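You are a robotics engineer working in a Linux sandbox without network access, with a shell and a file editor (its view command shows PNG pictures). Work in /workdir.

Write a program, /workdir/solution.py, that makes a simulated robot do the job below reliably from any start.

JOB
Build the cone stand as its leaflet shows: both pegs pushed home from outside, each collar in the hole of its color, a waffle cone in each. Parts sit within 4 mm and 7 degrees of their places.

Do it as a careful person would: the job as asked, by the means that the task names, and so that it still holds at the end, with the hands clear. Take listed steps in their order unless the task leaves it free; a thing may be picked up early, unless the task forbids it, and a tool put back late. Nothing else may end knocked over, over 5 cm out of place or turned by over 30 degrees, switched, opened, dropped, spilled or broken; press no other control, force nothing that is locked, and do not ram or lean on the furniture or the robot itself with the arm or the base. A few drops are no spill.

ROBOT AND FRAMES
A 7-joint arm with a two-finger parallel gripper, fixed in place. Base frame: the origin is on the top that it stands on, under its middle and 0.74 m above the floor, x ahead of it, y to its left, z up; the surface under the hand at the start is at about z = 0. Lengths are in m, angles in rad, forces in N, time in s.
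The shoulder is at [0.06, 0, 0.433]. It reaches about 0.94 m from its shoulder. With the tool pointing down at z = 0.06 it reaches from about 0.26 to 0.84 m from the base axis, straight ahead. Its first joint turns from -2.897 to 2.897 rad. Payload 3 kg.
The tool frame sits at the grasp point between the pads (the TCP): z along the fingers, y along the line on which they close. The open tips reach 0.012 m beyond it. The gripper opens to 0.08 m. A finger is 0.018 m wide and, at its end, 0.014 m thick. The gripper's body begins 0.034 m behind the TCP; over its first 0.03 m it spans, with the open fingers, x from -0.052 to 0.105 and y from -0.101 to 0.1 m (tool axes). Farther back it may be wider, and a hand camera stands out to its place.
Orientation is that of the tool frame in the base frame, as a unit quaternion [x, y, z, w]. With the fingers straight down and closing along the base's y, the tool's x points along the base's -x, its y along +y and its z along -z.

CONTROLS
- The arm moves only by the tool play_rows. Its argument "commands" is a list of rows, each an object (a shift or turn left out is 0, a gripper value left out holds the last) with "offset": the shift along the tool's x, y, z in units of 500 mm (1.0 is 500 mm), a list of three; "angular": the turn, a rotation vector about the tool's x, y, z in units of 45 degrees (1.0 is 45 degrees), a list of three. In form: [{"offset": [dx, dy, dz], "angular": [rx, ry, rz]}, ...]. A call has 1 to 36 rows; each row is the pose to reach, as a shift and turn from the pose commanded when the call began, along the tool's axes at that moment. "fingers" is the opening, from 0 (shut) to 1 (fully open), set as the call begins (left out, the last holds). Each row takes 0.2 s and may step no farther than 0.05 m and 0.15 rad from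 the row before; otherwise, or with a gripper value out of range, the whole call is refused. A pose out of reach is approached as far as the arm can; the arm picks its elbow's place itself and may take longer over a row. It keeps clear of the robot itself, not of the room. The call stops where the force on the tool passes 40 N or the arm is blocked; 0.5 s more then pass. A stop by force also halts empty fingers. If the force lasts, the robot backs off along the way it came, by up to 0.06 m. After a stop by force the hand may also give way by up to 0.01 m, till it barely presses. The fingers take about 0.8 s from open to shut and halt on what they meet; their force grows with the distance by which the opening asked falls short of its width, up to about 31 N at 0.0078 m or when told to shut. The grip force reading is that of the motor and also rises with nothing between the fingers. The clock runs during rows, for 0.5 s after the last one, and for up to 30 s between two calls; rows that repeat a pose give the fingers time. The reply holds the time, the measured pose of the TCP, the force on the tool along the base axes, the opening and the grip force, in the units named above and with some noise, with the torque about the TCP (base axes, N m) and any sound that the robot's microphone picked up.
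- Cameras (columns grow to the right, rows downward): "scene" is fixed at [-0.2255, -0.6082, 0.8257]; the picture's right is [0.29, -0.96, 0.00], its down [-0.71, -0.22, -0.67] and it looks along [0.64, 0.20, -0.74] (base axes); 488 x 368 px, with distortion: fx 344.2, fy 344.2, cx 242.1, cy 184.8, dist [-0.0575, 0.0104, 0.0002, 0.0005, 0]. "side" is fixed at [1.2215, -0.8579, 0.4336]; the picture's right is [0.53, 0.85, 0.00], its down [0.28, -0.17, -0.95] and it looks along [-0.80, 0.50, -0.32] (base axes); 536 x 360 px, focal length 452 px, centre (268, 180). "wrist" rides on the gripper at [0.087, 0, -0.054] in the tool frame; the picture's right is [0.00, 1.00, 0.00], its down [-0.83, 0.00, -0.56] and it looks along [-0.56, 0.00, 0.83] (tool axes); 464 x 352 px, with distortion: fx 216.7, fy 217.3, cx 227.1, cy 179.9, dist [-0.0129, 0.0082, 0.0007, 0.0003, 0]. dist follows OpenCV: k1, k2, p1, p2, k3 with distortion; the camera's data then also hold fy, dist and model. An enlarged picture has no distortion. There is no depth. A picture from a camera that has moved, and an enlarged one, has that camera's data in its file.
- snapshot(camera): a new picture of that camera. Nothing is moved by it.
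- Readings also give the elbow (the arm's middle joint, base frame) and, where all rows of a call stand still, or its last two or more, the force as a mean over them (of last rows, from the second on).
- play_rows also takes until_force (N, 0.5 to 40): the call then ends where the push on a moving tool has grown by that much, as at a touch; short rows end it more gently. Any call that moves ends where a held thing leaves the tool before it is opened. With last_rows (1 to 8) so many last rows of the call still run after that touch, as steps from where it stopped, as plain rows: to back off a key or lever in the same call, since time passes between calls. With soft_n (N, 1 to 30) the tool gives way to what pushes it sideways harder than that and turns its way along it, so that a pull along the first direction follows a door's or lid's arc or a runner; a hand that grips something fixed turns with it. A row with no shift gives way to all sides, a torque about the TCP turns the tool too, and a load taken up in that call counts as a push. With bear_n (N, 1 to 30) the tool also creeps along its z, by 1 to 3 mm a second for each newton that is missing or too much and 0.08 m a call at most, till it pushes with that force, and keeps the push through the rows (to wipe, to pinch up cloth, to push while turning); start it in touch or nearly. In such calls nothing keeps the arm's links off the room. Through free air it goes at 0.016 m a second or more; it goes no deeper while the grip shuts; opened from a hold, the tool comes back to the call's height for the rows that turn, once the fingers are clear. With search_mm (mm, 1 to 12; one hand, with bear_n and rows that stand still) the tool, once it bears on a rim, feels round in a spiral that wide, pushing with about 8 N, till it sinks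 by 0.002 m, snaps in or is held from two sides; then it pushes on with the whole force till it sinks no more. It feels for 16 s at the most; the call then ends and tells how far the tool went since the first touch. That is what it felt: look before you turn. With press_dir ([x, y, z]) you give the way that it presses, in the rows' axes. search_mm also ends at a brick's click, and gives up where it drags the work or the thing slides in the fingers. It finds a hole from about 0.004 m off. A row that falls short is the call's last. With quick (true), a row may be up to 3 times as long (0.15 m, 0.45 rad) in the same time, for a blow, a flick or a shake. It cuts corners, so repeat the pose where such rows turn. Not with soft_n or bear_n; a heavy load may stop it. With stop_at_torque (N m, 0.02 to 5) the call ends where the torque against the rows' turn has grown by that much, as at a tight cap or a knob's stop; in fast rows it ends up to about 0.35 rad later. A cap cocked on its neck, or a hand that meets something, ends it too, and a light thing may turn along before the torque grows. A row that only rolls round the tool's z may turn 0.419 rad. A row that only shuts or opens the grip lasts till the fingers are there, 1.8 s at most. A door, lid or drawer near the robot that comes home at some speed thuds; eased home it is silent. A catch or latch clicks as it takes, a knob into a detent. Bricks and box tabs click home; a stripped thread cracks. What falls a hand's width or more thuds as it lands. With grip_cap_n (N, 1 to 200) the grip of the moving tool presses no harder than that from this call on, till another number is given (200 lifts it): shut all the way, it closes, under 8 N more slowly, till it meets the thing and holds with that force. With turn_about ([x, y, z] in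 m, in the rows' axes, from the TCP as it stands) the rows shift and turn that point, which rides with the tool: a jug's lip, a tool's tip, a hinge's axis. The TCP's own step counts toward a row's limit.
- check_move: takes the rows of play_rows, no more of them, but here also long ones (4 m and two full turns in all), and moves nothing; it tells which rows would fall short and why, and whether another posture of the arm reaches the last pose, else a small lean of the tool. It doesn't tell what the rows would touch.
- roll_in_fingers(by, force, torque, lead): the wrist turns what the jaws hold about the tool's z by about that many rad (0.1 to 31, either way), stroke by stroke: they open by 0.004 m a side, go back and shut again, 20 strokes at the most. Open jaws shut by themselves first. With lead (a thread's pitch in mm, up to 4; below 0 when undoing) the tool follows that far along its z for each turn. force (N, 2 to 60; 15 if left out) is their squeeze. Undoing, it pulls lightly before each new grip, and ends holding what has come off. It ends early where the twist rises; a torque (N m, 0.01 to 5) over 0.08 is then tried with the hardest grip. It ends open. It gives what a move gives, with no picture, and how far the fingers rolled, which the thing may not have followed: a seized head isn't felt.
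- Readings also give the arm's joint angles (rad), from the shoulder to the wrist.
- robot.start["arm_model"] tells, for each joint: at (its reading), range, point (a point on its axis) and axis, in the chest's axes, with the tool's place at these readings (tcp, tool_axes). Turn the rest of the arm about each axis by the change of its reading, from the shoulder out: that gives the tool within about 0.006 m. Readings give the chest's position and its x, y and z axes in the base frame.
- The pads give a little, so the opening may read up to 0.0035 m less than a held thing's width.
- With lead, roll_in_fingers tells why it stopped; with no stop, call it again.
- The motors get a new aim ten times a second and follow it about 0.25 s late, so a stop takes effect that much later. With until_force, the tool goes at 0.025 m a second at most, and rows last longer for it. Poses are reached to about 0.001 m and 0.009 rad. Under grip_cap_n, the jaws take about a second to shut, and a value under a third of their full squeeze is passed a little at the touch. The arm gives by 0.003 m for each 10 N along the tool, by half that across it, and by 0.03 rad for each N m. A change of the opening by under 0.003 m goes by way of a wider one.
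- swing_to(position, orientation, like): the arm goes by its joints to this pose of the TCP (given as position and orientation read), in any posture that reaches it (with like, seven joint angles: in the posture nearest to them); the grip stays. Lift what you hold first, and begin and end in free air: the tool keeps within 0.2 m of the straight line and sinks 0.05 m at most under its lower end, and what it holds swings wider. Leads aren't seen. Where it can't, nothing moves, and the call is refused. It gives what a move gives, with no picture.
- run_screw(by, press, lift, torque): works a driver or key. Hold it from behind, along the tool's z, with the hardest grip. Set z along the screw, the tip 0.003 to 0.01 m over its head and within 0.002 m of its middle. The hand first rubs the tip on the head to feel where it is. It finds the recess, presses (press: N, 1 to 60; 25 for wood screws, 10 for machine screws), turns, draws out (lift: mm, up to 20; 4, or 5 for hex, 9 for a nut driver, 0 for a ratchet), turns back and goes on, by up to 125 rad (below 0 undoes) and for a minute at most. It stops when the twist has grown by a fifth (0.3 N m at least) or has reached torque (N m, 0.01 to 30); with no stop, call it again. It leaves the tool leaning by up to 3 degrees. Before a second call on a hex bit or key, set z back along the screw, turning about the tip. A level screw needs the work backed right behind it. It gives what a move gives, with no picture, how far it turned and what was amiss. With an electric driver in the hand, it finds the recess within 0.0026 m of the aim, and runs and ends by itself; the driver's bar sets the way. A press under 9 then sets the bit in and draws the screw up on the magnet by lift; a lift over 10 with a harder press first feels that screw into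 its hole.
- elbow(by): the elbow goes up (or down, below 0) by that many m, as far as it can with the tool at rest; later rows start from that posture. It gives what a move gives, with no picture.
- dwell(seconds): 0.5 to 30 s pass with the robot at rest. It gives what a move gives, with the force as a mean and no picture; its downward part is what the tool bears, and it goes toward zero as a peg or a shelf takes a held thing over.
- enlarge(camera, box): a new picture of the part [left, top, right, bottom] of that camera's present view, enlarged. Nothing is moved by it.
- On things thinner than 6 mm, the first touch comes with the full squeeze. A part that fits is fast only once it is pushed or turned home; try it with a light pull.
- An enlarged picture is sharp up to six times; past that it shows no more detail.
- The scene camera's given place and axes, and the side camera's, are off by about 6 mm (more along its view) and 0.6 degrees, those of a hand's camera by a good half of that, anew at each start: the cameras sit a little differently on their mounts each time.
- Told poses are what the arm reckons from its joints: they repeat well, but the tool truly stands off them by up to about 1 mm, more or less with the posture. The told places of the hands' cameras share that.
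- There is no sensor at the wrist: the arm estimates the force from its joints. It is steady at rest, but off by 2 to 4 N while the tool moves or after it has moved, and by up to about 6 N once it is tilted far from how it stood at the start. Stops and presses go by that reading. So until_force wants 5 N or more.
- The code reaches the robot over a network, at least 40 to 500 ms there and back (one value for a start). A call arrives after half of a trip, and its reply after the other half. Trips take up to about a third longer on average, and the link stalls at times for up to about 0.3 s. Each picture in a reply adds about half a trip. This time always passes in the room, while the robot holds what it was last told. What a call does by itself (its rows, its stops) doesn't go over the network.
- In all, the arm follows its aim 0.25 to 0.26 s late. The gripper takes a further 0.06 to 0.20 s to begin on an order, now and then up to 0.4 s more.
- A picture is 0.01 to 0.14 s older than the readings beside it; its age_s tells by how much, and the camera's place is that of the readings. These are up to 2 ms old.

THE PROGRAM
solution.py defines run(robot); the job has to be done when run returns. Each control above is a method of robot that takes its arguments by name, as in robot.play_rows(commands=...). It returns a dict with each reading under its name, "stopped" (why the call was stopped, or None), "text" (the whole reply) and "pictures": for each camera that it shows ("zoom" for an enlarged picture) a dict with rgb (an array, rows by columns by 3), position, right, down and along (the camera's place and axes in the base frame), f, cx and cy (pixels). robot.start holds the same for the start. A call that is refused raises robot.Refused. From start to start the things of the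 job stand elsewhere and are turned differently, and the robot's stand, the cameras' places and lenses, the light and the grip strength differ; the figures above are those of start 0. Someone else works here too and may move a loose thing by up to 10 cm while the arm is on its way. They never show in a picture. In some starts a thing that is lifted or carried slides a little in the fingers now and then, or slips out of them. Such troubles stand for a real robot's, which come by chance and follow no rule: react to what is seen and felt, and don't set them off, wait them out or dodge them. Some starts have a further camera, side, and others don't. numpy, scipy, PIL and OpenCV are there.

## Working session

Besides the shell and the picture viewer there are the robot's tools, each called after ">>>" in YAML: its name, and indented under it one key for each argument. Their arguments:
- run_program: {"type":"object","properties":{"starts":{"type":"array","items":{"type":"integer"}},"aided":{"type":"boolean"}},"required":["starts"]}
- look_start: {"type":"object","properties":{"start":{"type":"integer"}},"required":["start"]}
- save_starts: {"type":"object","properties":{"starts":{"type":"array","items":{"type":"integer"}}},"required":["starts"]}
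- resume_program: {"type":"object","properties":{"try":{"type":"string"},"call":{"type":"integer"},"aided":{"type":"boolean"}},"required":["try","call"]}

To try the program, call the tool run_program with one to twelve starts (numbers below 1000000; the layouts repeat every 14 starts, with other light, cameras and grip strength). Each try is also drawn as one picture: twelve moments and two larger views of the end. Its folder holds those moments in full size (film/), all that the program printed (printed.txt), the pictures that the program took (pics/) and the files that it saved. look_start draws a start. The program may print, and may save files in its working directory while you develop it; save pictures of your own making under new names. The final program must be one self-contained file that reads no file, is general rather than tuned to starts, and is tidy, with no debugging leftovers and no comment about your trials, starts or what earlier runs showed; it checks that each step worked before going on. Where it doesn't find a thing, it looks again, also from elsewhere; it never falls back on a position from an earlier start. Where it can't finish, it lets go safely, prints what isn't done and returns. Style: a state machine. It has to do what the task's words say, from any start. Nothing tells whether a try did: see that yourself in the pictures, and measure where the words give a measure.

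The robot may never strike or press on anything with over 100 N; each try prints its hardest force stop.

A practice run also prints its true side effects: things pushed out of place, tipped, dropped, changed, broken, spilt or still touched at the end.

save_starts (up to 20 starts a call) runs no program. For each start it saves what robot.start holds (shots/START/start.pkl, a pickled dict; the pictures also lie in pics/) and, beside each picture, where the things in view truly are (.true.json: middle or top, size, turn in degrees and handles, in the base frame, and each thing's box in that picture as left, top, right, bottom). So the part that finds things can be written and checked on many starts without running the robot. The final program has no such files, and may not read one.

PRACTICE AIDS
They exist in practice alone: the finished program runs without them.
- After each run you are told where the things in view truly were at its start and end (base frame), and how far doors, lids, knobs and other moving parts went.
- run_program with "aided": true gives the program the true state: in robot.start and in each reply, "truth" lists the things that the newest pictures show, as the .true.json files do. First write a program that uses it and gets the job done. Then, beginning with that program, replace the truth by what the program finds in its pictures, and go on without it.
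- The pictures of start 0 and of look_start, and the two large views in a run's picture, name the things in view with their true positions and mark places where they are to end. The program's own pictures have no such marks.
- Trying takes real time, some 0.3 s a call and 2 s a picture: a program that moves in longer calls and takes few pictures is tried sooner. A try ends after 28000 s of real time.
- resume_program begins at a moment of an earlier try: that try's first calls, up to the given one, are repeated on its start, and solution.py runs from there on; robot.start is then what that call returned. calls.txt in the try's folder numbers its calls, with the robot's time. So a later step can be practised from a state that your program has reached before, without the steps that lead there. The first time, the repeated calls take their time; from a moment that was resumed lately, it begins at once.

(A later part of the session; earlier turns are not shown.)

```bash
cd /workdir && cat src/c_vision.py
```

```text
# ---------------------------------------------------------------- seeing

# Hue of each tint against the white of the table: log(red / green), log(blue / green) and log(brightness),
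# and how far each of these may stray.
PALETTE = {
    SLATE: ((-0.02, 0.04, -1.1), (0.13, 0.15, 0.8)),
    STEEL: ((0.01, -0.02, -0.75), (0.16, 0.24, 0.7)),
    GREEN: ((-0.29, -0.14, -0.6), (0.21, 0.2, 1.0)),
    WOOD: ((0.23, -0.46, -0.4), (0.16, 0.28, 0.7)),
    WALNUT: ((0.18, -0.16, -1.2), (0.22, 0.3, 1.15)),
    BROWN: ((0.28, -0.3, -1.4), (0.22, 0.38, 1.3)),
    WAFFLE: ((0.35, -0.65, -0.4), (0.17, 0.3, 0.9)),
    PURPLE: ((0.33, 0.53, -0.7), (0.25, 0.33, 1.1)),
    PINK: ((0.68, 0.26, -0.4), (0.35, 0.22, 1.0)),
    BLACK: ((0.04, -0.12, -1.7), (0.3, 0.3, 1.0)),
    BLUE: ((-0.16, 0.52, -0.6), (0.3, 0.32, 1.1)),
    TABLE: ((0, 0, 0), (0.1, 0.15, 0.55)),
}

LYING = np.array([30 * MM, 30 * MM, 0.3 * MM, 0.002, 0.002, 0.5])
FREE = np.array([10 * MM, 10 * MM, 10 * MM, 0.2, 0.2, 0.2])
WIDE = (6, 4, 2.5, 1.5, 1, 1)

Match = namedtuple('Match', 'pose support colour seen evidence')


def told_pose(picture):
    return from_axes(picture['position'], picture['right'], picture['down'], picture['along'])


def table_white(rgb):
    """The colour of the table, from a picture that shows much of it."""
    pixels = rgb.reshape(-1, 3)[::7]
    low, high = np.percentile(pixels.min(1), (60, 90))
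    return np.median(pixels[(pixels.min(1) >= low) & (pixels.min(1) <= high)], 0)


def ridge_layers(normals):
    """Which of 8 directions in a picture each normal is nearest to."""
    return np.round(np.arctan2(normals[..., 1], normals[..., 0]) * 8 / np.pi).astype(int) % 8


class View:
    """An undistorted picture.  The camera truly stands at told @ mount."""

    def __init__(self, picture, mount, white, hand):
        self.told = told_pose(picture)
        self.camera = self.told @ mount
        self.f, self.centre = picture['f'], np.array([picture['cx'], picture['cy']])
        self.rgb = np.asarray(picture['rgb'], np.float32) / 255
        self.size = np.array(self.rgb.shape[1::-1])
        self.white = table_white(self.rgb) if white is None else white
        self.fingers, self.blockers = [hand], []
        self.spreads = {}
        lab = cv2.GaussianBlur(cv2.cvtColor(self.rgb, cv2.COLOR_RGB2Lab), (0, 0), 1.0)
        self.slopes = [cv2.Sobel(lab, -1, 1 - k, k, scale=1 / 8) for k in (0, 1)]
        self.grain = float(np.percentile(norm(self.slopes[0]), 35))

    @property
    def eye(self):
        return self.camera[:3, 3]

    def project(self, points):
        """Pixels of points in the room, and their distances along the camera's axis."""
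        axes = self.camera[:3, :3].T
        local = axes @ points.reshape(-1, 3).T - axes @ self.eye[:, None]
        depth = np.maximum(local[2], 1e-3)
        pixels = (local[:2] * (self.f / depth) + self.centre[:, None]).reshape(2, *points.shape[:-1])
        return np.moveaxis(pixels, 0, -1), depth.reshape(points.shape[:-1])

    def covers(self, pixels):
        column, row = np.moveaxis(pixels, -1, 0)
        return (column > 2) & (column < self.size[0] - 3) & (row > 2) & (row < self.size[1] - 3)

    def normals(self, points, directions):
        """Directions in the picture across edges in the room."""
        along = self.project(points + 1e-4 * directions)[0] - self.project(points)[0]
        return unit(along[..., ::-1] * (-1, 1))

    def eye_in(self, frame):
        return carry(inverse(frame), self.eye[None])[0]

    def in_sight(self, points):
        """Which points in the room are in the picture and not behind a blocker."""
        free = self.covers(self.project(points)[0])
        for blocker in self.fingers + self.blockers:
            free[free] = ~blocker.shape.hides(carry(inverse(blocker.pose), points[free]), self.eye_in(blocker.pose))
        return free

    def edges(self, thing):
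        edges = thing.shape.edges(self.eye_in(thing.pose))
        return edges[self.in_sight(carry(thing.pose, edges[:, :3]))]

    def skin(self, thing, count):
        skin = some(thing.shape.skin, 3 * count)
        skin = skin[~thing.shape.hides(skin[:, :3], self.eye_in(thing.pose))]
        return skin[self.in_sight(carry(thing.pose, skin[:, :3]))]

    @cached_property
    def hues(self):
        red, green, blue = np.moveaxis(np.log(cv2.GaussianBlur(self.rgb, (0, 0), 1.2) / self.white + 0.04), -1, 0)
        return np.dstack([red - green, blue - green, np.maximum(np.maximum(red, green), blue)])

    @cached_property
    def tints(self):
        """For each tint, how well each pixel goes with it."""
        maps = np.zeros((TABLE + 1,) + self.rgb.shape[:2], np.float32)
        for tint, (usual, leeway) in PALETTE.items():
            maps[tint] = 1 / (1 + (((self.hues - usual) / leeway) ** 2).sum(-1) ** 3)
        return maps

    @cached_property
    def ridges(self):
        """For each of 8 directions, how clearly an edge runs across it at each pixel."""
        across, down = self.slopes
        whole = (across ** 2 + down ** 2).sum(-1) + 1e-9
        maps = []
        for angle in np.arange(8) * np.pi / 8:
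            part = ((across * np.float32(np.cos(angle)) + down * np.float32(np.sin(angle))) ** 2).sum(-1)
            maps.append(part / (part + (4 * self.grain + 0.4) ** 2) * (part / whole) ** 3)
        return np.array(maps)

    def spread(self, pixels):
        """The ridges, widened by so many pixels."""
        if pixels not in self.spreads:
            widen = np.ones((2 * pixels + 1,) * 2, np.uint8)
            self.spreads[pixels] = np.array([cv2.GaussianBlur(cv2.dilate(m, widen), (0, 0), 0.6 * pixels + 0.5)
                                             for m in self.ridges])
        return self.spreads[pixels]

    def average(self, maps, layers, pixels):
        """The mean of the maps over rows of pixels; what is out of the picture counts little."""
        column, row = np.moveaxis((pixels + 0.5).astype(int), -1, 0)
        found = maps.take((layers * self.size[1] + row) * self.size[0] + column, mode='clip')
        return np.where(self.covers(pixels), found, 0.25).mean(-1)

    def colour_score(self, poses, skin):
        return self.average(self.tints, skin[:, 3].astype(int), self.project(carry(poses, skin[:, :3]))[0])

    def edge_score(self, poses, edges, slack):
        points = carry(poses, edges[:, :3])
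        pixels, depth = self.project(points)
        normals = self.normals(points, edges[:, 3:] @ poses[..., :3, :3].swapaxes(-1, -2))
        return self.average(self.spread(int(slack * self.f / depth.mean() + 0.5)), ridge_layers(normals), pixels)

    def claimed(self):
        """For each direction of the ridges, the pixels at which the blockers have edges."""
        marks = np.zeros(self.ridges.shape, np.uint8)
        for blocker in self.blockers:
            edges = blocker.shape.edges(self.eye_in(blocker.pose))
            along = edges[:, 3:] @ blocker.pose[:3, :3].T
            points = carry(blocker.pose, edges[:, :3]) + span(0.4, 0.2)[:, None, None] * blocker.shape.step * along
            pixels, layers = self.project(points)[0], ridge_layers(self.normals(points, along))
            inside = self.covers(pixels)
            column, row = (pixels[inside] + 0.5).astype(int).T
            marks[(layers[inside] + np.array([[-1], [0], [1]])) % 8, row, column] = 1
        return np.array([cv2.dilate(layer, np.ones((3, 3), np.uint8), iterations=1 + (self.f > 300)) for layer in marks])

    def unexplained(self):
        """The view without the ridges that the blockers account for."""
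        view = copy(self)
        view.ridges, view.spreads = self.ridges * (1 - np.float32(0.8) * self.claimed()), {}
        return view

    def trace(self, thing, reach):
        """Seeks the picture's edges across those of the thing, within reach.

        Gives the thing's edge points in sight, the pixels found for them, the directions sought in and
        whether anything was found.
        """
        edges = self.edges(thing)
        points = carry(thing.pose, edges[:, :3])
        pixels, depth = self.project(points)
        normals = self.normals(points, edges[:, 3:] @ thing.pose[:3, :3].T)
        if not len(points):
            return edges[:, :3], pixels, normals, np.zeros(0, bool)
        reach = np.clip(reach * self.f / depth, 2.0, 40)[:, None]
        steps = np.arange(-int(reach.max()) - 2, int(reach.max()) + 3)
        along = normals[:, ::-1] * (-1, 1)
        lines = (pixels + np.array([-2, 0, 2])[:, None, None] * along)[:, :, None] + normals[:, None] * steps[:, None]
        slopes = np.stack([np.mean([cv2.remap(slope, line, None, cv2.INTER_LINEAR) for line in lines.astype(np.float32)], 0)
                           for slope in self.slopes], -1)
        size, askew = (norm((slopes * way[:, None, None]).sum(-1)) for way in (normals, along))
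        before, here, after, steps = size[:, :-2], size[:, 1:-1], size[:, 2:], steps[1:-1]
        peaks = (here >= before) & (here > after) & (np.abs(steps) <= reach)
        peaks &= (here > 2 * self.grain + 0.15) & (here > 2.2 * askew[:, 1:-1])
        merit = peaks * here / (here + 4 * self.grain + 1) * np.exp(-1.4 * (steps / reach) ** 2)
        best = np.arange(len(merit)), merit.argmax(1)
        between = 0.5 * (before - after)[best] / np.minimum((before - 2 * here + after)[best], -1e-9)
        found = pixels + normals * (steps[best[1]] + np.clip(between, -0.5, 0.5))[:, None]
        return edges[:, :3], found, normals, peaks[best]

    def misfit(self, frame, traced):
        """How far traced points lie off their edges (in m, at the thing), with their places and the way off."""
        points, found, normals, _ = traced
        world = carry(frame, points)
        pixels, depth = self.project(world)
        outward = np.c_[normals, -((pixels - self.centre) * normals).sum(1) / self.f] @ self.camera[:3, :3].T
        return ((pixels - found) * normals).sum(1) * depth / self.f, world, outward, depth / self.f

    def bears_out(self, thing):
        """For the thing's edge points in sight: whether the picture has an edge there, the way across, and the trace."""
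        traced = self.trace(thing, 1.0 * MM)
        off, _, outward, pixel = self.misfit(thing.pose, traced)
        return traced[3] & (np.abs(off) < np.maximum(0.6 * MM, 1.2 * pixel)), outward, traced

    def borrowed(self, thing):
        """The share of the edges found for the thing that a blocker accounts for just as well."""
        hits, _, (_, pixels, normals, _) = self.bears_out(thing)
        return self.average(self.claimed(), ridge_layers(normals[hits]), pixels[hits]) if hits.any() else 0


def fit(views, thing, leeway, basis=None, reaches=(2.5, 1.5, 1.0, 1.0), mount=False):
    """Moves the thing's model onto the edges in the views, within a leeway along and about the axes of a basis.

    With mount, the camera's seat on the hand is corrected too.
    """
    shape, start = thing.shape, thing.pose
    basis = pose(middle(thing)) if basis is None else basis
    weights = np.r_[1 / leeway, np.repeat([1 / (4 * MM), 1 / 0.01], 3) if mount else []] ** 2
    change, cameras = np.zeros(len(weights)), [view.camera for view in views]
    frame = start
    for reach in reaches:
        traces = [view.trace(Thing(shape, frame), reach * MM) for view in views]
        for _ in range(3):
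            stiffness, pull = np.diag(weights), -weights * change
            for view, traced in zip(views, traces):
                off, world, outward, pixel = view.misfit(frame, traced)
                slopes = [motion_slopes(basis, world, outward)]
                slopes = np.hstack(slopes + [-motion_slopes(view.camera, world, outward)] * mount)
                scale = np.maximum(0.2 * reach * MM, 0.5 * pixel)
                trust = traced[3] / (1 + (off / scale) ** 2) / np.maximum(0.6 * MM, 1.5 * pixel) ** 2
                stiffness += slopes.T @ (slopes * trust[:, None])
                pull -= slopes.T @ (off * trust)
            change += np.linalg.solve(stiffness, pull)
            frame = basis @ pose(change[:3], change[3:6]) @ inverse(basis) @ start
            for view, camera in zip(views, cameras) if mount else ():
                view.camera = camera @ pose(change[6:9], change[9:])
    return judge(views, Thing(shape, frame))


def motion_slopes(basis, points, directions):
    """How far points go along their directions for a shift along, or a turn about, each axis of a basis."""
    return np.c_[directions @ basis[:3, :3], np.cross(points - basis[:3, 3], directions) @ basis[:3, :3]]


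def judge(views, thing):
    """How well the views bear the thing out.

    support is the share of its edges in sight that are found, and is held down where those that run one way
    are missing.  colour is the share of its surface that has the right hue, seen the share of its edges that
    is in sight, and evidence the length of the edges found, less half of those missed.
    """
    hits, outward = (np.concatenate(rows) for rows in zip(*[view.bears_out(thing)[:2] for view in views]))
    weights = (unit(outward[:, :2]) @ spin(2, np.arange(6) * np.pi / 6)[:, :2, 0].T) ** 4
    weakest = ((hits @ weights + 2) / (weights.sum(0) + 4)).min()
    colours = [view.colour_score(thing.pose, skin) for view in views if len(skin := view.skin(thing, 100))]
    return Match(thing.pose, min(hits.sum() / (len(hits) + 5), weakest + 0.25), np.mean(colours or [0]),
                 len(hits) / len(views) / len(thing.shape.creases), (1.5 * hits - 0.5).sum() * thing.shape.step)


def nudged(views, thing, leeway, basis, shifts):
    """Close fits from starts shifted along the axes of a basis, for edges that are easily taken for their neighbours."""
    return [fit(views, Thing(thing.shape, pose(basis[:3, :3] @ shift) @ thing.pose), leeway, basis, (1.0, 1.0))
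            for shift in shifts]


def slide(views, thing, reach, step, basis):
    """The pose that suits the views best among those within reach along and about the axes of a basis."""
    offsets = grid(*map(span, reach, step / np.repeat([1, thing.shape.radius], 3)))
    poses = basis @ pose(offsets[:, :3], offsets[:, 3:]) @ inverse(basis) @ thing.pose
    scores = -0.02 * norm(offsets / (np.array(reach) + 1e-9))
    for view in views:
        edges, skin = some(view.edges(thing), 110), view.skin(thing, 30)
        if len(edges) >= 8 and len(skin) >= 2:
            scores += np.concatenate([view.edge_score(part, edges, step / 2) + 0.3 * view.colour_score(part, skin)
                                      for part in np.array_split(poses, 1 + len(poses) // 3000)])
    return Thing(thing.shape, poses[scores.argmax()])


def narrow_down(views, thing, reach, basis):
    """Seeks the thing coarsely, then finely, within reach along and about the axes of a basis."""
    reach = np.array(reach, float)
    for step in (max(3 * MM, reach[:3].max() / 7), 1.5 * MM):
        thing = slide(views, thing, reach, step, basis)
        reach = np.minimum(reach, step * np.repeat([1, 1.5 / thing.shape.radius], 3))
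    return thing


def locate(views, thing, reach, turn):
    """Fits a thing that lies within reach and turn of where it is thought to lie."""
    turn *= thing.shape.headings(thing.pose) > 1
    return fit(views, narrow_down(views, thing, (reach, reach, 0, 0, 0, turn), pose(middle(thing))), LYING)


def askew(views, thing):
    """Fits a thing that lies near where it is thought to lie, but may be tilted, higher or lower."""
    def tip(start, shift, rise, step):
        tilt = shift / start.shape.radius
        return slide(views, start, (shift, shift, rise, tilt, tilt, 0), step, pose(middle(start)))

    for _ in range(4):
        before, thing = thing, tip(thing, 22.5 * MM, 18 * MM, 4.5 * MM)
        if deviation(thing, before.pose)[1] * thing.shape.radius < 12 * MM:
            break
    return fit(views, tip(thing, 4.5 * MM, 3 * MM, 1.5 * MM), FREE)


def guesses(views, shape, rest, places, step, count):
    """The poses, lying in this rest at one of the places, whose colours and edges suit the views best."""
    above = carry(inverse(rest), 2 * UP[None])[0]
    skin = some(shape.skin, 600)
    if len(np.unique(skin[:, 3])) > 1:
        skin = skin[~shape.hides(skin[:, :3], above)]
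    tints, counts = np.unique(skin[:, 3], return_counts=True)
    skin = np.vstack([some(skin[skin[:, 3] == tint], int(np.ceil(30 * number / len(skin))))
                      for tint, number in zip(tints, counts)])
    hull = cv2.convexHull(carry(rest, shape.points)[:, :2].astype(np.float32))[:, 0]
    border = some(np.concatenate(np.linspace(hull, np.roll(hull, 1, 0), 6)), 24)
    border = np.c_[border * (1 + 2 * step / np.abs(hull).max(0)), np.zeros(len(border))]
    border = np.c_[carry(inverse(rest), border), np.full(len(border), tints[counts.argmax()])]
    edges = shape.edges(above)
    views = [view.unexplained() for view in views]

    def rate(poses, count):
        return sum(view.colour_score(poses, skin) - 0.5 * view.colour_score(poses, border)
                   + 2 * view.edge_score(poses, some(edges, count), 0.6 * step) for view in views)

    period = shape.headings(rest)
    turns = spin(2, np.arange(0, period, min(0.3, 1.5 * step / shape.radius)) if period > 1 else [0.0]) @ rest
    places = pose(places)
    best = np.argsort(-np.concatenate([rate(places @ turn, 20) for turn in turns]))[:4000]
    poses = places[best % len(places)] @ turns[best // len(places)]
    scores, middles, found = rate(poses, 100), middle(Thing(shape, poses)), []
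    while len(found) < count and scores.max() > 0:
        found.append(poses[scores.argmax()])
        alike = (poses[:, :3, :3] * found[-1][:3, :3]).sum((1, 2)) > 0
        scores[(norm(middles - middles[scores.argmax()]) < 20 * MM) & (alike | (len(shape.twins) > 1))] = 0
    return found


def discover(views, shape, rest, floor, count):
    """Fits the shape, lying in this rest, at its likeliest places in the views; floor gives places their heights."""
    step = np.clip(shape.radius / 10, 4 * MM, 12 * MM)
    places = floor(views[0].eye[:2] + grid(span(0.7, step), span(0.7, step)))
    places = places[np.any([view.covers(view.project(places)[0]) for view in views], 0)]
    return [locate(views, Thing(shape, guess), 1.5 * step, min(0.3, 1.5 * step / shape.radius))
            for guess in (guesses(views, shape, rest, places, step, count) if len(places) else ())]


def merit(match):
    return match.support * np.sqrt(match.colour) * min(1, 0.3 + 3 * match.seen)


def outdoes(rival, match, margin=0.07):
    return merit(rival) > merit(match) + margin and rival.evidence > match.evidence


def overturns(shape, rival, match):
    """Whether the rival is clearly better than the match; one that is hardly another pose has to be much better."""
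    other = np.greater(deviation(Thing(shape, rival.pose), match.pose), (2 * MM, 3 * DEG)).any()
    return outdoes(rival, match, 0.07 if other else 0.16)
```

```bash
cd /workdir && cat src/b_shapes.py; ls runs | tail -30; cat dev/seq.sh; cat dev/rd.py; cat dev/ed.py
```

```text
# ---------------------------------------------------------------- models of the parts

AIR, SLATE, STEEL, GREEN, WOOD, WALNUT, BROWN, WAFFLE, PURPLE, PINK, BLACK, BLUE, TABLE = range(13)


class Prism:
    """A prism (in mm) over a rectangle of half sizes a, b with corner radius r, wider at its top by grow."""

    def __init__(self, tint, a, b, bottom, top, x=0, y=0, r=0, grow=0):
        self.tint = tint
        self.middle, self.half = np.array([x, y]) * MM, np.array([a, b]) * MM
        self.bottom, self.top, self.r = bottom * MM, top * MM, r * MM
        self.slope = grow / (top - bottom)
        self.round = a == b == r

    def holds(self, points):
        x, y = (np.abs(points[..., k] - self.middle[k]) - self.half[k] + self.r for k in (0, 1))
        z = points[..., 2]
        outside = np.hypot(np.maximum(x, 0), np.maximum(y, 0)) - self.r if self.r else np.maximum(x, y)
        return (outside <= self.slope * (z - self.bottom)) & (z >= self.bottom) & (z <= self.top)

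    def outline(self, z, step):
        """Points round the prism at this height, and their outward directions."""
        grown = self.slope * (z - self.bottom)
        r = self.r + grown if self.r else 0
        core = self.half + grown - r
        points, angles = [], []
        for side in range(4):
            first, second = (core * [(1, -1), (1, 1), (-1, 1), (-1, -1)][k % 4] for k in (side, side + 1))
            count = int(np.ceil(norm(second - first) / step - 1e-6))
            points += [first + (second - first) * (k + 0.5) / count for k in range(count)]
            angles += [side] * count
            count = int(np.ceil(r * np.pi / 2 / step))
            points += [second] * count
            angles += [side + (k + 0.5) / count for k in range(count)]
        angles = np.array(angles) * np.pi / 2
        outward = np.c_[np.cos(angles), np.sin(angles), 0 * angles]
        return np.c_[np.array(points) + self.middle, 0 * angles + z] + r * outward, outward

    def heights(self, step):
        count = int(np.ceil((self.top - self.bottom) / step))
        return self.bottom + (self.top - self.bottom) * (np.arange(count) + 0.5) / count

    def edges(self, step):
        """Rows of a point and a direction along the prism's edges."""
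        rows = []
        for z in (self.bottom, self.top):
            points, outward = self.outline(z, step)
            rows.append(np.c_[points, np.cross(UP, outward)])
        for corner in grid((-1, 1), (-1, 1)) if not self.r else ():
            z = self.heights(step)
            places = self.middle + corner * (self.half + self.slope * (z[:, None] - self.bottom))
            along = np.r_[corner * self.slope, 1]
            rows.append(np.c_[places, z, np.tile(along / norm(along), (len(z), 1))])
        return np.vstack(rows)

    def contour(self, eye, step):
        """Like edges, for the two lines at which a round prism curves out of sight."""
        off = eye[:2] - self.middle
        cosine = (self.r + self.slope * (eye[2] - self.bottom)) / (norm(off) + 1e-9)
        rows = [np.empty((0, 6))]
        for side in (-1, 1) if self.round and abs(cosine) < 0.97 else ():
            angle = np.arctan2(off[1], off[0]) + side * np.arccos(cosine)
            outward, z = np.array([np.cos(angle), np.sin(angle)]), self.heights(step)
            places = self.middle + np.outer(self.r + self.slope * (z - self.bottom), outward)
            along = np.r_[outward * self.slope, 1]
            rows.append(np.c_[places, z, np.tile(along / norm(along), (len(z), 1))])
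        return np.vstack(rows)

    def skin(self, step):
        """Rows of a point and a direction across the prism's faces."""
        rows = [np.c_[self.outline(z, step)] for z in self.heights(step)]
        for z in (self.bottom, self.top):
            half = self.half + self.slope * (z - self.bottom) - 1e-5
            places = self.middle + grid(span(half[0], step), span(half[1], step))
            points = np.c_[places, np.full(len(places), z)]
            points = points[self.holds(points)]
            rows.append(np.c_[points, np.tile(UP, (len(points), 1))])
        return np.vstack(rows)


def disc(tint, r, bottom, top, x=0, grow=0):
    return Prism(tint, r, r, bottom, top, x=x, r=r, grow=grow)


Pinch = namedtuple('Pinch', 'at axis width cost')


class Shape:
    """A solid made of prisms; later ones override earlier ones, and those of AIR cut holes.

    Its origin is the middle of its underside as it sits in the stand.  symmetry counts the turns about z
    that leave it alike.  rests are the turns (in degrees) in which it can lie, those that it is best set down
    in first, and leans the turns off a rest from which it falls into it.  It is laid out in the usual one of
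    its rests, lifted so far over the tray.  Pinches tell where, along which axis and across what width it can
    be gripped, and squeeze how hard.
    """

    def __init__(self, prisms, step=3, rounding=0, symmetry=1, rests=((0, 0, 0),), leans=(), usual=0, lift=0,
                 pinches=(), squeeze=200):
        self.prisms, self.usual, self.pinches, self.squeeze = prisms, usual, pinches, squeeze
        self.step, self.rounding, self.lift = step * MM, rounding * MM, lift * MM
        self.round = symmetry > 2
        self.twins = spin(2, np.arange(symmetry) * 2 * np.pi / symmetry)
        self.turns, self.leans = (pose(turn=np.array(turns) * DEG) for turns in (rests, ((0, 0, 0), *leans)))
        solids = [p for p in prisms if p.tint != AIR]
        halves = [p.half + max(p.slope, 0) * (p.top - p.bottom) for p in solids]
        self.low = np.min([np.r_[p.middle - h, p.bottom] for p, h in zip(solids, halves)], 0)
        self.high = np.max([np.r_[p.middle + h, p.top] for p, h in zip(solids, halves)], 0)
        self.middle = (self.low + self.high) / 2
        self.radius = norm(self.high - self.low) / 2
        self.corners = grid(*zip(self.low, self.high))

    def tint_at(self, points):
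        tints = np.zeros(points.shape[:-1], int)
        for prism in self.prisms:
            tints[prism.holds(points)] = prism.tint
        return tints

    @cached_property
    def creases(self):
        """The edges at which the surface bends or changes colour, and the way out of those that are square."""
        edges = np.vstack([p.edges(self.step) for p in self.prisms])
        edges = edges[np.sort(np.unique(np.round(edges[:, :3], 4), axis=0, return_index=True)[1])]
        first = unit(np.cross(edges[:, 3:], np.where(np.abs(edges[:, 5:]) > 0.3, [1.0, 0, 0], UP)))
        angles = (np.arange(12)[:, None, None] + 0.4) * np.pi / 6
        probes = np.cos(angles) * first + np.sin(angles) * np.cross(edges[:, 3:], first)
        tints = self.tint_at(edges[:, :3] + 0.3 * MM * probes)
        solid = (tints != AIR).sum(0)
        painted = tints.max(0) != np.where(tints == AIR, TABLE, tints).min(0)
        outward = unit((probes * (tints == AIR)[..., None]).sum(0)) * (solid == 3)[:, None]
        return np.c_[edges, outward][(solid > 0) & (solid < 12) & ((solid != 6) | painted)]

    def edges(self, eye):
        """Rows of a point and a direction along each line that it shows to an eye in its own frame."""
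        edges = np.vstack([self.creases] + [np.pad(p.contour(eye, self.step), ((0, 0), (0, 3)))
                                            for p in self.prisms if p.tint != AIR])
        points, along, outward = np.split(edges, 3, axis=1)
        aside = np.cross(unit(eye - points), along)
        end_on, aside = norm(aside) < 0.25, unit(aside)
        aside *= np.where(self.tint_at(points + 0.2 * MM * aside) == AIR, 1, -1)[:, None]
        shown = ~end_on & ~self.hides(points + 0.2 * MM * aside, eye)
        facing = (aside * outward).sum(1, keepdims=True)
        bulge = np.where(np.abs(facing) > 0.71, aside * np.sign(facing), outward)
        return np.c_[points + self.rounding * (bulge - np.sqrt(2) * outward), along][shown]

    @cached_property
    def skin(self):
        """Rows of a point on the surface and its tint."""
        rows = np.vstack([p.skin(1.4 * MM) for p in self.prisms])
        inner, outer = (self.tint_at(rows[:, :3] + side * 0.2 * MM * rows[:, 3:]) for side in (-1, 1))
        return np.c_[rows[:, :3], inner + outer][(inner == AIR) != (outer == AIR)]

    @cached_property
    def points(self):
        """A thinner cloud of surface points."""
        points = self.skin[:, :3]
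        return points[np.unique(np.round(points / (5 * MM)), axis=0, return_index=True)[1]]

    def grounded(self, turns):
        """The poses with these turns in which it touches the ground, with its middle over the origin."""
        lowest = carry(turns, self.skin[:, :3])[..., 2].min(1)
        return pose(-np.c_[carry(turns, self.middle[None])[:, 0, :2], lowest]) @ turns

    @cached_property
    def rests(self):
        return self.grounded(self.turns)

    @cached_property
    def releases(self):
        """For each rest, the poses in which it may be let go to come to lie so."""
        return [raised(self.grounded(self.leans @ turn), 2 * MM) for turn in self.turns]

    def headings(self, frame):
        """The angle about the vertical after which it looks the same again as it lies."""
        return 2 * np.pi / (len(self.twins) if abs(frame[2, 2]) > 0.9 else 1)

    def hides(self, points, eye):
        """Which of the points it keeps from an eye; all in its own frame."""
        rays = eye - points
        rays /= norm(rays)[:, None]
        with np.errstate(divide='ignore', invalid='ignore'):
            walls = (np.array([self.low, self.high])[:, None] - points) / rays
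        enter = np.maximum(np.nanmax(walls.min(0), 1), 0.8 * MM)
        leave = np.minimum(np.nanmin(walls.max(0), 1), norm(eye - points))
        hidden = enter < leave
        steps = enter[hidden] + (leave - enter)[hidden] * np.linspace(0.01, 0.99, 36)[:, None] ** 1.6
        hidden[hidden] = self.tint_at(points[hidden] + steps[..., None] * rays[hidden]).any(0)
        return hidden


Thing = namedtuple('Thing', 'shape pose')


def middle(thing):
    return carry(thing.pose, thing.shape.middle[None])[..., 0, :]


def aligned(thing, frame):
    """Of the poses in which the thing looks as it does now, the nearest to the frame."""
    if thing.shape.round:
        return thing.pose @ spin(2, heading(inverse(thing.pose) @ frame))
    twins = thing.pose @ thing.shape.twins
    return twins[apart(twins, frame)[1].argmin()]


def deviation(thing, frame):
    """How far the thing is shifted and turned from lying in the frame."""
    return norm(middle(thing) - middle(Thing(thing.shape, frame))), apart(aligned(thing, frame), frame)[1]


RECESS_X, SLOT_X = 62, 140
RINGS = {PURPLE: -93, PINK: -31, BLACK: 31, BLUE: 93}
COLOUR_NAMES = {PURPLE: 'purple', PINK: 'pink', BLACK: 'black', BLUE: 'blue'}
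BOTH = (-1, 1)

FOOT = Shape([Prism(SLATE, 165, 50, 0, 24)]
             + [Prism(AIR, 57.4, 28.4, 16, 24, x=s * RECESS_X) for s in BOTH]
             + [Prism(AIR, 4.6, 20.7, 6, 24, x=s * SLOT_X) for s in BOTH], step=4, symmetry=2)

DISH = Shape([Prism(STEEL, 56, 27, 0, 21.6, r=6.5), Prism(AIR, 53.2, 24.2, 2.3, 21.6, r=5.6)],
             rounding=1.6, symmetry=2, rests=((0, 0, 0), (0, 90, 0), (90, 0, 0), (180, 0, 0)),
             pinches=(Pinch((54.6, 0, 21), 0, 2.8, 0), Pinch((0, 25.6, 21), 1, 2.8, 1), Pinch((0, 0, 11), 1, 54, 2),
                      Pinch((0, 10, 11), 2, 22, 3), Pinch((30, 0, 11), 1, 54, 3)))

UPRIGHT = Shape([Prism(GREEN, 2, 18, 0, 2, grow=2), Prism(GREEN, 4, 20, 2, 18), Prism(GREEN, 4, 28, 18, 100),
                 Prism(GREEN, 4, 15, 100, 128), Prism(GREEN, 4, 15, 128, 130, grow=-2), Prism(AIR, 4, 4.6, 108, 117.4)],
                step=2, symmetry=2, rests=((0, 90, 0), (0, 0, 0)), usual=1, lift=0.7,
                pinches=(Pinch((0, 0, 116), 0, 8, 0), Pinch((0, 0, 116), 1, 30, 2), Pinch((0, 0, 85), 1, 56, 2)))

RACK = Shape([Prism(GREEN, 162, 29, 0, 8)]
             + [disc(tint, 26.2, 7.5, 8, x=x) for tint, x in RINGS.items()]
             + [disc(AIR, 22.3, 0, 8, x=x) for x in RINGS.values()]
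             + [Prism(AIR, 4.8, 15.8, 0, 8, x=s * SLOT_X) for s in BOTH], step=4, rounding=0.3, lift=8,
             pinches=(Pinch((0, 0, 6), 0, 19, 0), Pinch((0, 0, 6), 1, 58, 1)))

PEG = Shape([Prism(WALNUT, 8, 8, 0, 18, x=-10), Prism(WALNUT, 9.1, 4.1, 0, 8.2, x=7.1)], step=1.2, rounding=1,
            rests=((0, 0, 0), (0, -90, 0), (90, 0, 0), (-90, 0, 0), (180, 0, 0)),
            leans=((20, 0, 0), (-20, 0, 0), (0, 20, 0), (0, -20, 0)),
            pinches=(Pinch((-14, 0, 9), 1, 16, 0), Pinch((-10, 0, 9), 1, 16, 1), Pinch((-10, 0, 9), 2, 18, 1),
                     Pinch((-0.5, 0, 4), 0, 35.5, 2)))

COLLARS = {tint: Shape([disc(tint, 21.5, 0, 7.5), disc(tint, 26.4, 7.5, 18), disc(AIR, 15, 0, 18, grow=3.4)],
                       step=2, rounding=0.3, symmetry=24, rests=((0, 0, 0), (0, 90, 0), (180, 0, 0)), leans=((0, 8, 0),),
                       pinches=(Pinch((0, 0, 13), 1, 53, 0), Pinch((0, 0, 10), 1, 53, 2), Pinch((0, 22, 13), 1, 9, 2)))
           for tint in RINGS}

CONE = Shape([disc(WAFFLE, 3.4, 0, 102, grow=19.2), disc(BROWN, 22.7, 102, 120, grow=3.4),
              disc(BROWN, 3.5, 9, 102, grow=16.5), disc(AIR, 3, 10, 120, grow=19)],
             step=2, symmetry=24, rests=((0, 79.3, 0), (0, 180, 0)), leans=((0, 14.7, 0),), usual=1, squeeze=6,
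             pinches=(Pinch((0, 0, 42), 1, 25, 0), Pinch((0, 0, 106), 1, 49, 0)))

CONE_TRAY, PART_TRAY = (Shape([Prism(WOOD, half, 172, 0, 10), Prism(WOOD, half, 4, 10, 34, y=168)], step=6)
                        for half in (100, 119.5))
FITTED_TRAY = Shape(PART_TRAY.prisms + [Prism(WOOD, 35, 3.5, 10, 18, x=80, y=s * 124) for s in BOTH]
                    + [Prism(tint, a, b, 10, 27, x=x, y=105.5)
                       for x in (-85, -30) for tint, a, b in ((WOOD, 12, 29), (AIR, 4.6, 20.7))], step=6)
TRAY_TOP = 10 * MM


def fingers(narrow, wide, margin=0):
    """The room (in the tool frame) that the fingers sweep between two openings, with a margin in mm."""
    inner, outer = narrow / MM / 2, wide / MM / 2
    return [Prism(BLACK, x + margin, (outer - inner + thick) / 2 + margin, back, front,
                  y=s * ((outer + inner + thick) / 2 + set_back))
            for s in BOTH for x, thick, set_back, back, front in ((9, 14.5, 0, -8, 12), (10.5, 21, 4, -34, -8))]


def palm(margin=0):
    """The gripper's body and its camera."""
    blocks = ((21, 102, -60, -34, 0), (31, 102, -140, -60, 0), (17, 18, -81, -43, -36),
              (19, 15, -83, -47, 91), (30, 7, -98, -68, 50))
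    return [Prism(BLACK, a + margin, b + margin, back - margin, front + margin, x=x) for a, b, back, front, x in blocks]


def cloud(prisms, step):
    return np.vstack([rows[:, :3] for p in prisms for rows in (p.edges(step), p.skin(step))])
018_start4
018_start6
019_start12
019_start13
019_start22
019_start23
019_start24
019_start25
020_start24
021_start24
022_start24
023_start24
024_start27
024_start28
024_start29
024_start30
024_start31
024_start38
025_start31
026_start31
027_start31
028_start31
029_start31
030_start31
031_start32
031_start33
031_start34
031_start35
031_start36
031_start37
#!/bin/bash
# state sequence, compact
grep "^==\|^!!\|DISPL" /workdir/runs/$1/dev.txt | awk '/^==/{s=$0; sub(/^== [a-z_]* #[0-9]* cpu[0-9]* /,"",s); if(s!=last){printf "\n[%s %s] ", s,$3; last=s}; printf "%s ", substr($2,1,4); next} {printf "<%s> ", substr($0,1,60)}'; echo
import sys; _a=sys.argv; sys.argv=['x']; __name__='x'
exec(open('/workdir/dev/fits.py').read()); sys.argv=_a
def world_of(s):
    w=World()
    for i,(p,l,r) in zip(w.items,s['items']): i.pose,i.last,i.refuted=p,l,list(r)
    if s['back'] is not None: w.trays[0].shape=FITTED_TRAY
    w.back=s['back']; return w
def state_of(rec,name,n=None): return [e for e in rec[1:] if e[0]=='state' and e[1]==name and (n is None or e[2]==n)][-1][3]
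def sub(f,a,b):
    s=open('/workdir/src/'+f).read(); assert s.count(a)==1,(f,a,s.count(a)); open('/workdir/src/'+f,'w').write(s.replace(a,b))
def cut(f,a,b,new):
    s=open('/workdir/src/'+f).read(); assert s.count(a)==1,(f,a,s.count(a)); i=s.index(a); j=s.index(b,i); open('/workdir/src/'+f,'w').write(s[:i]+new+s[j:])
```

```bash
cd /workdir && dev/seq.sh 031_start35 | tail -12; n=$(grep -n "== plan.*cone in the black" runs/031_start35/dev.txt | head -1 | cut -d: -f1); sed -n "$n,\$p" runs/031_start35/dev.txt | grep -v "^   #" | cut -c1-150 | head -120
```

```text
[cone in the purple collar (interim) #329] insp sear choo plan insp pick choo plan insp sear choo plan insp pick choo plan insp sear choo plan insp sear choo plan insp pick lift carr alig redi set_ carr alig inse rele chec sear sear choo plan 
[cone in the purple collar #383] insp pick lift carr alig inse rele chec choo 
[cone in the pink collar #407] plan 
[cone in the pink collar (interim) #407] insp pick lift carr alig inse rele chec choo plan 
[cone in the pink collar #427] insp pick lift carr alig inse rele chec choo 
[cone in the black collar #450] plan 
[cone in the black collar (interim) #450] insp pick lift carr alig inse rele chec choo plan 
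[cone in the black collar #471] insp pick lift carr alig inse rele chec choo 
[cone in the blue collar #493] plan 
[cone in the blue collar (interim) #493] insp pick lift carr alig redi set_ carr alig inse rele chec sear sear choo plan insp pick lift carr alig redi set_ carr alig inse rele chec choo plan 
[cone in the blue collar #539] insp pick lift carr alig inse rele chec choo 
[ #562] revi fini 
== plan #450 cpu278 cone in the black collar
   plan cone interim w25 [ 795.9 -214.9   88. ] tilt -45 cam -115 [ 148.3 -291.5   44. ] tilt 41 cam -180
== inspect #450 cpu283 cone in the black collar (interim)
   pic 144 #453 f216
     ctray None sup 0.00 col 0.00 seen 0.00 d [0. 0. 0.] 0.0 
     cone True sup 0.69 col 0.74 seen 0.25 d [ 0.6 -1.1 -0.1] 0.0 ERR [-0.2 -0.8 -0.2] yaw 4.4 tilt 179.7/0
== pick #453 cpu284 cone in the black collar (interim)
   pic 145 #455 f216
     ctray True sup 0.64 col 0.81 seen 0.15 d [ 0.3 -1.1 -0.1] 0.1 
     cone True sup 0.85 col 0.87 seen 0.57 d [-0.3  0.7 -0.1] 0.0 ERR [-0.4 -0.1 -0.3] yaw 4.4 tilt 179.8/0
   pic 146 #456 f261
     cone True sup 0.88 col 0.90 seen 0.56 d [-0.  -0.1 -0. ] 0.0 ERR [-0.5 -0.2 -0.3] yaw -1.7 tilt 179.8/0
== lift #458 cpu285 cone in the black collar (interim)
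== carry #459 cpu285 cone in the black collar (interim)
== align #463 cpu285 cone in the black collar (interim)
     TRUTH waffle cone [ 132. -292.   72.] yaw -88.0 tilt 86
   pic 147 #464 f216
     in hand True sup 0.88 col 0.90 seen 0.65 d [-0.7  0.1  1. ] [-0.  -0.2  0. ] ERR [-0.7  0.7 -1. ] yaw 0.4 tilt 94.1/86
     TRUTH waffle cone [ 131. -291.   64.] yaw -88.0 tilt 86
   pic 148 #466 f216
     in hand True sup 0.93 col 0.91 seen 0.65 d [-0.   0.   0.1] [-0.1 -0.2  0.1] ERR [-0.2 -0.4 -1.2] yaw 0.4 tilt 94.3/86
== insert #467 cpu286 cone in the black collar (interim)
== release #468 cpu286 cone in the black collar (interim)
== check #470 cpu286 cone in the black collar (interim)
     TRUTH waffle cone [ 135. -304.   24.] yaw -136.0 tilt 101
   pic 149 #471 f275
     cone True sup 0.91 col 0.90 seen 0.68 d [  3.9 -12.9  -0.2] 10.7 ERR [ 0.5 -0.1  0.8] yaw 50.7 tilt 79.3/101
== choose #471 cpu287 cone in the black collar (interim)
== plan #471 cpu287 cone in the black collar (interim)
   plan cone  w49 [  84.  -314.    39.6] tilt 44 cam 11 [ 499.  -336.5  156.5] tilt -35 cam -41
== inspect #471 cpu287 cone in the black collar
   pic 150 #473 f234
     ftray True sup 0.80 col 0.84 seen 0.54 d [ 0.1 -0.4 -0.3] 0.2 
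     cone True sup 0.76 col 0.83 seen 0.87 d [-1.3  0.2 -0. ] 0.2 ERR [-0.7  0.1  0.8] yaw 50.9 tilt 79.3/101
== pick #473 cpu289 cone in the black collar
   pic 151 #475 f216
     ftray True sup 0.71 col 0.82 seen 0.52 d [-0.   0.6  0.4] 0.1 
     cone True sup 0.82 col 0.82 seen 0.75 d [ 0.2 -0.3 -0.1] 0.1 ERR [-0.5 -0.3  0.7] yaw 50.9 tilt 79.3/101
   pic 152 #476 f350
     cone True sup 0.86 col 0.85 seen 0.75 d [-0.1 -0.2 -0.1] 0.1 ERR [-0.6 -0.5  0.5] yaw 50.7 tilt 79.2/101
== lift #478 cpu291 cone in the black collar
== carry #479 cpu291 cone in the black collar
== align #482 cpu291 cone in the black collar
     TRUTH waffle cone [ 497. -333.  216.] yaw 146.0 tilt 179
   pic 153 #483 f216
     in hand True sup 0.91 col 0.74 seen 0.63 d [-0.   0.1  0.5] [ 0.4 -0.4 -0.3] ERR [-0.9  0.5  0.9] yaw 52.9 tilt 0.6/179
     rack True sup 0.65 col 0.71 seen 0.15 d [-0.1  0.2 -0.3] 0.1 ERR [0.3 0.2 0.4] yaw -0.4 tilt 0.3/0
     black True sup 0.81 col 0.87 seen 0.47 d [ 0.7 -0.1  0.4] 0.9 ERR [0.5 0.1 0.9] yaw 2.7 tilt 0.5/0
     TRUTH waffle cone [ 497. -333.  193.] yaw 146.0 tilt 180
   pic 154 #485 f216
     in hand True sup 0.92 col 0.73 seen 0.63 d [-0.1  0.1  0.1] [ 0.1 -0.  -0.1] ERR [-0.5  0.4  0.5] yaw 53.0 tilt 0.2/180
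     rack True sup 0.68 col 0.70 seen 0.17 d [ 0.3 -0.1  0. ] 0.1 ERR [0.7 0.  0.4] yaw -0.5 tilt 0.3/0
     black True sup 0.83 col 0.81 seen 0.49 d [ 0.3 -0.2 -0.1] 0.2 ERR [ 0.8 -0.1  0.9] yaw 2.7 tilt 0.7/0
== insert #486 cpu293 cone in the black collar
== release #487 cpu293 cone in the black collar
== check #489 cpu293 cone in the black collar
     TRUTH waffle cone [ 497. -333.  102.] yaw 146.0 tilt 180
   pic 155 #491 f318
   pic 156 #493 f304
     rack True sup 0.76 col 0.65 seen 0.21 d [-0.5  0.   0.2] 0.2 ERR [0.2 0.  0.6] yaw -0.3 tilt 0.3/0
     black True sup 0.79 col 0.70 seen 0.27 d [-0.9 -0.1 -0.2] 0.7 ERR [-0.1 -0.2  0.7] yaw 2.7 tilt 0.3/0
     cone True sup 0.85 col 0.62 seen 0.79 d [-0.2 -0.  -0.8] 0.3 ERR [ 0.1 -0.1  0.6] yaw 52.7 tilt 0.2/180
== choose #493 cpu298 cone in the black collar
== plan #493 cpu298 cone in the blue collar
   plan cone interim w25 [ 792.5 -466.    93.4] tilt -40 cam 160 [ 129.9 -343.4   48.3] tilt 46 cam -160
== inspect #493 cpu304 cone in the blue collar (interim)
   pic 157 #496 f216
     ctray None sup 0.64 col 0.81 seen 0.15 d [0. 0. 0.] 0.0 
     cone True sup 0.74 col 0.83 seen 0.35 d [-1.   0.5 -0.1] 0.0 ERR [-1.6  0.5  0.5] yaw -5.5 tilt 179.9/0
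== pick #496 cpu305 cone in the blue collar (interim)
   pic 158 #498 f216
     ctray None sup 0.64 col 0.81 seen 0.15 d [0. 0. 0.] 0.0 
     cone True sup 0.90 col 0.83 seen 0.71 d [ 0.8 -0.4 -0.1] 0.0 ERR [-0.8  0.1  0.4] yaw -5.5 tilt 179.9/0
   pic 159 #499 f302
     cone True sup 0.92 col 0.88 seen 0.72 d [ 0.2 -0.  -0.1] 0.0 ERR [-0.6  0.1  0.4] yaw 0.4 tilt 179.9/0
== lift #501 cpu306 cone in the blue collar (interim)
== carry #502 cpu306 cone in the blue collar (interim)
== align #505 cpu306 cone in the blue collar (interim)
     TRUTH waffle cone [ 110. -351.   67.] yaw 63.0 tilt 70
   pic 160 #506 f216
     in hand True sup 0.89 col 0.88 seen 0.68 d [-1.2 -0.4  7.9] [  0.5 -15.   -0. ] ERR [-2.5 -1.3 -6.4] yaw -3.4 tilt 109.0/70
== redirect #506 cpu306 cone in the blue collar (interim)
== set_aside #506 cpu306 cone in the blue collar (interim)
== carry #506 cpu307 cone in the blue collar (interim)
== align #507 cpu307 cone in the blue collar (interim)
     TRUTH waffle cone [ 130. -356.   79.] yaw -26.0 tilt 85
   pic 161 #508 f216
     in hand True sup 0.78 col 0.88 seen 0.68 d [-0.  -0.2 -0.1] [-0.  0.  0.] ERR [ 0.5  4.6 -5.8] yaw 1.1 tilt 94.1/85
     TRUTH waffle cone [ 130. -355.   69.] yaw -26.0 tilt 84
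   pic 162 #510 f216
     in hand True sup 0.79 col 0.90 seen 0.68 d [-0.   0.1 -0. ] [ 0. -0. -0.] ERR [ 0.3  4.4 -6.2] yaw 0.3 tilt 94.4/84
== insert #511 cpu308 cone in the blue collar (interim)
== release #512 cpu308 cone in the blue collar (interim)
== check #514 cpu308 cone in the blue collar (interim)
     TRUTH waffle cone [  97. -360.   24.] yaw -7.0 tilt 101
   pic 163 #515 f320
     cone False  d [0. 0. 0.] 0.0 ERR [33.2  8.8  1.2] yaw 31.7 tilt 79.3/101
== search #515 cpu309 cone in the blue collar (interim)
   pic 164 #517 f258
   pic 165 #519 f239
     ftray True sup 0.79 col 0.85 seen 0.64 d [ 0.8 -0.5 -0.2] 0.1 
     found cone [  97.4 -360.1   24.8] sup 0.58 col 0.92 seen 0.80 ERR [1.7 0.2 0.6] yaw -66.4 tilt 79.3/101
     missing []
== search #519 cpu320 cone in the blue collar (interim)
== choose #519 cpu320 cone in the blue collar (interim)
== plan #519 cpu320 cone in the blue collar (interim)
   plan cone interim w49 [  84.5 -316.8   37.4] tilt 1 cam 107 [ 181.5 -377.3   39.7] tilt 1 cam -100
== inspect #519 cpu333 cone in the blue collar (interim)
   pic 166 #521 f227
     ftray True sup 0.76 col 0.77 seen 0.36 d [-0.2  0.4 -0. ] 0.2 
     cone True sup 0.68 col 0.75 seen 1.10 d [-0.4  0.1 -0.1] 0.2 ERR [1.3 0.3 0.5] yaw -66.2 tilt 79.3/101
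== pick #521 cpu335 cone in the blue collar (interim)
   pic 167 #523 f216
     ftray True sup 0.75 col 0.77 seen 0.21 d [0.3 0.6 0.2] 0.0 
     cone True sup 0.83 col 0.72 seen 1.06 d [-0.4 -0.4 -0.2] 0.8 ERR [ 0.9 -0.1  0.3] yaw -66.9 tilt 79.3/101
   pic 168 #524 f437
     cone True sup 0.86 col 0.71 seen 1.06 d [ 0.2 -0.6 -0.1] 0.0 ERR [ 1.2 -0.6  0.1] yaw -67.0 tilt 79.3/101
== lift #526 cpu336 cone in the blue collar (interim)
== carry #527 cpu336 cone in the blue collar (interim)
== align #528 cpu336 cone in the blue collar (interim)
```

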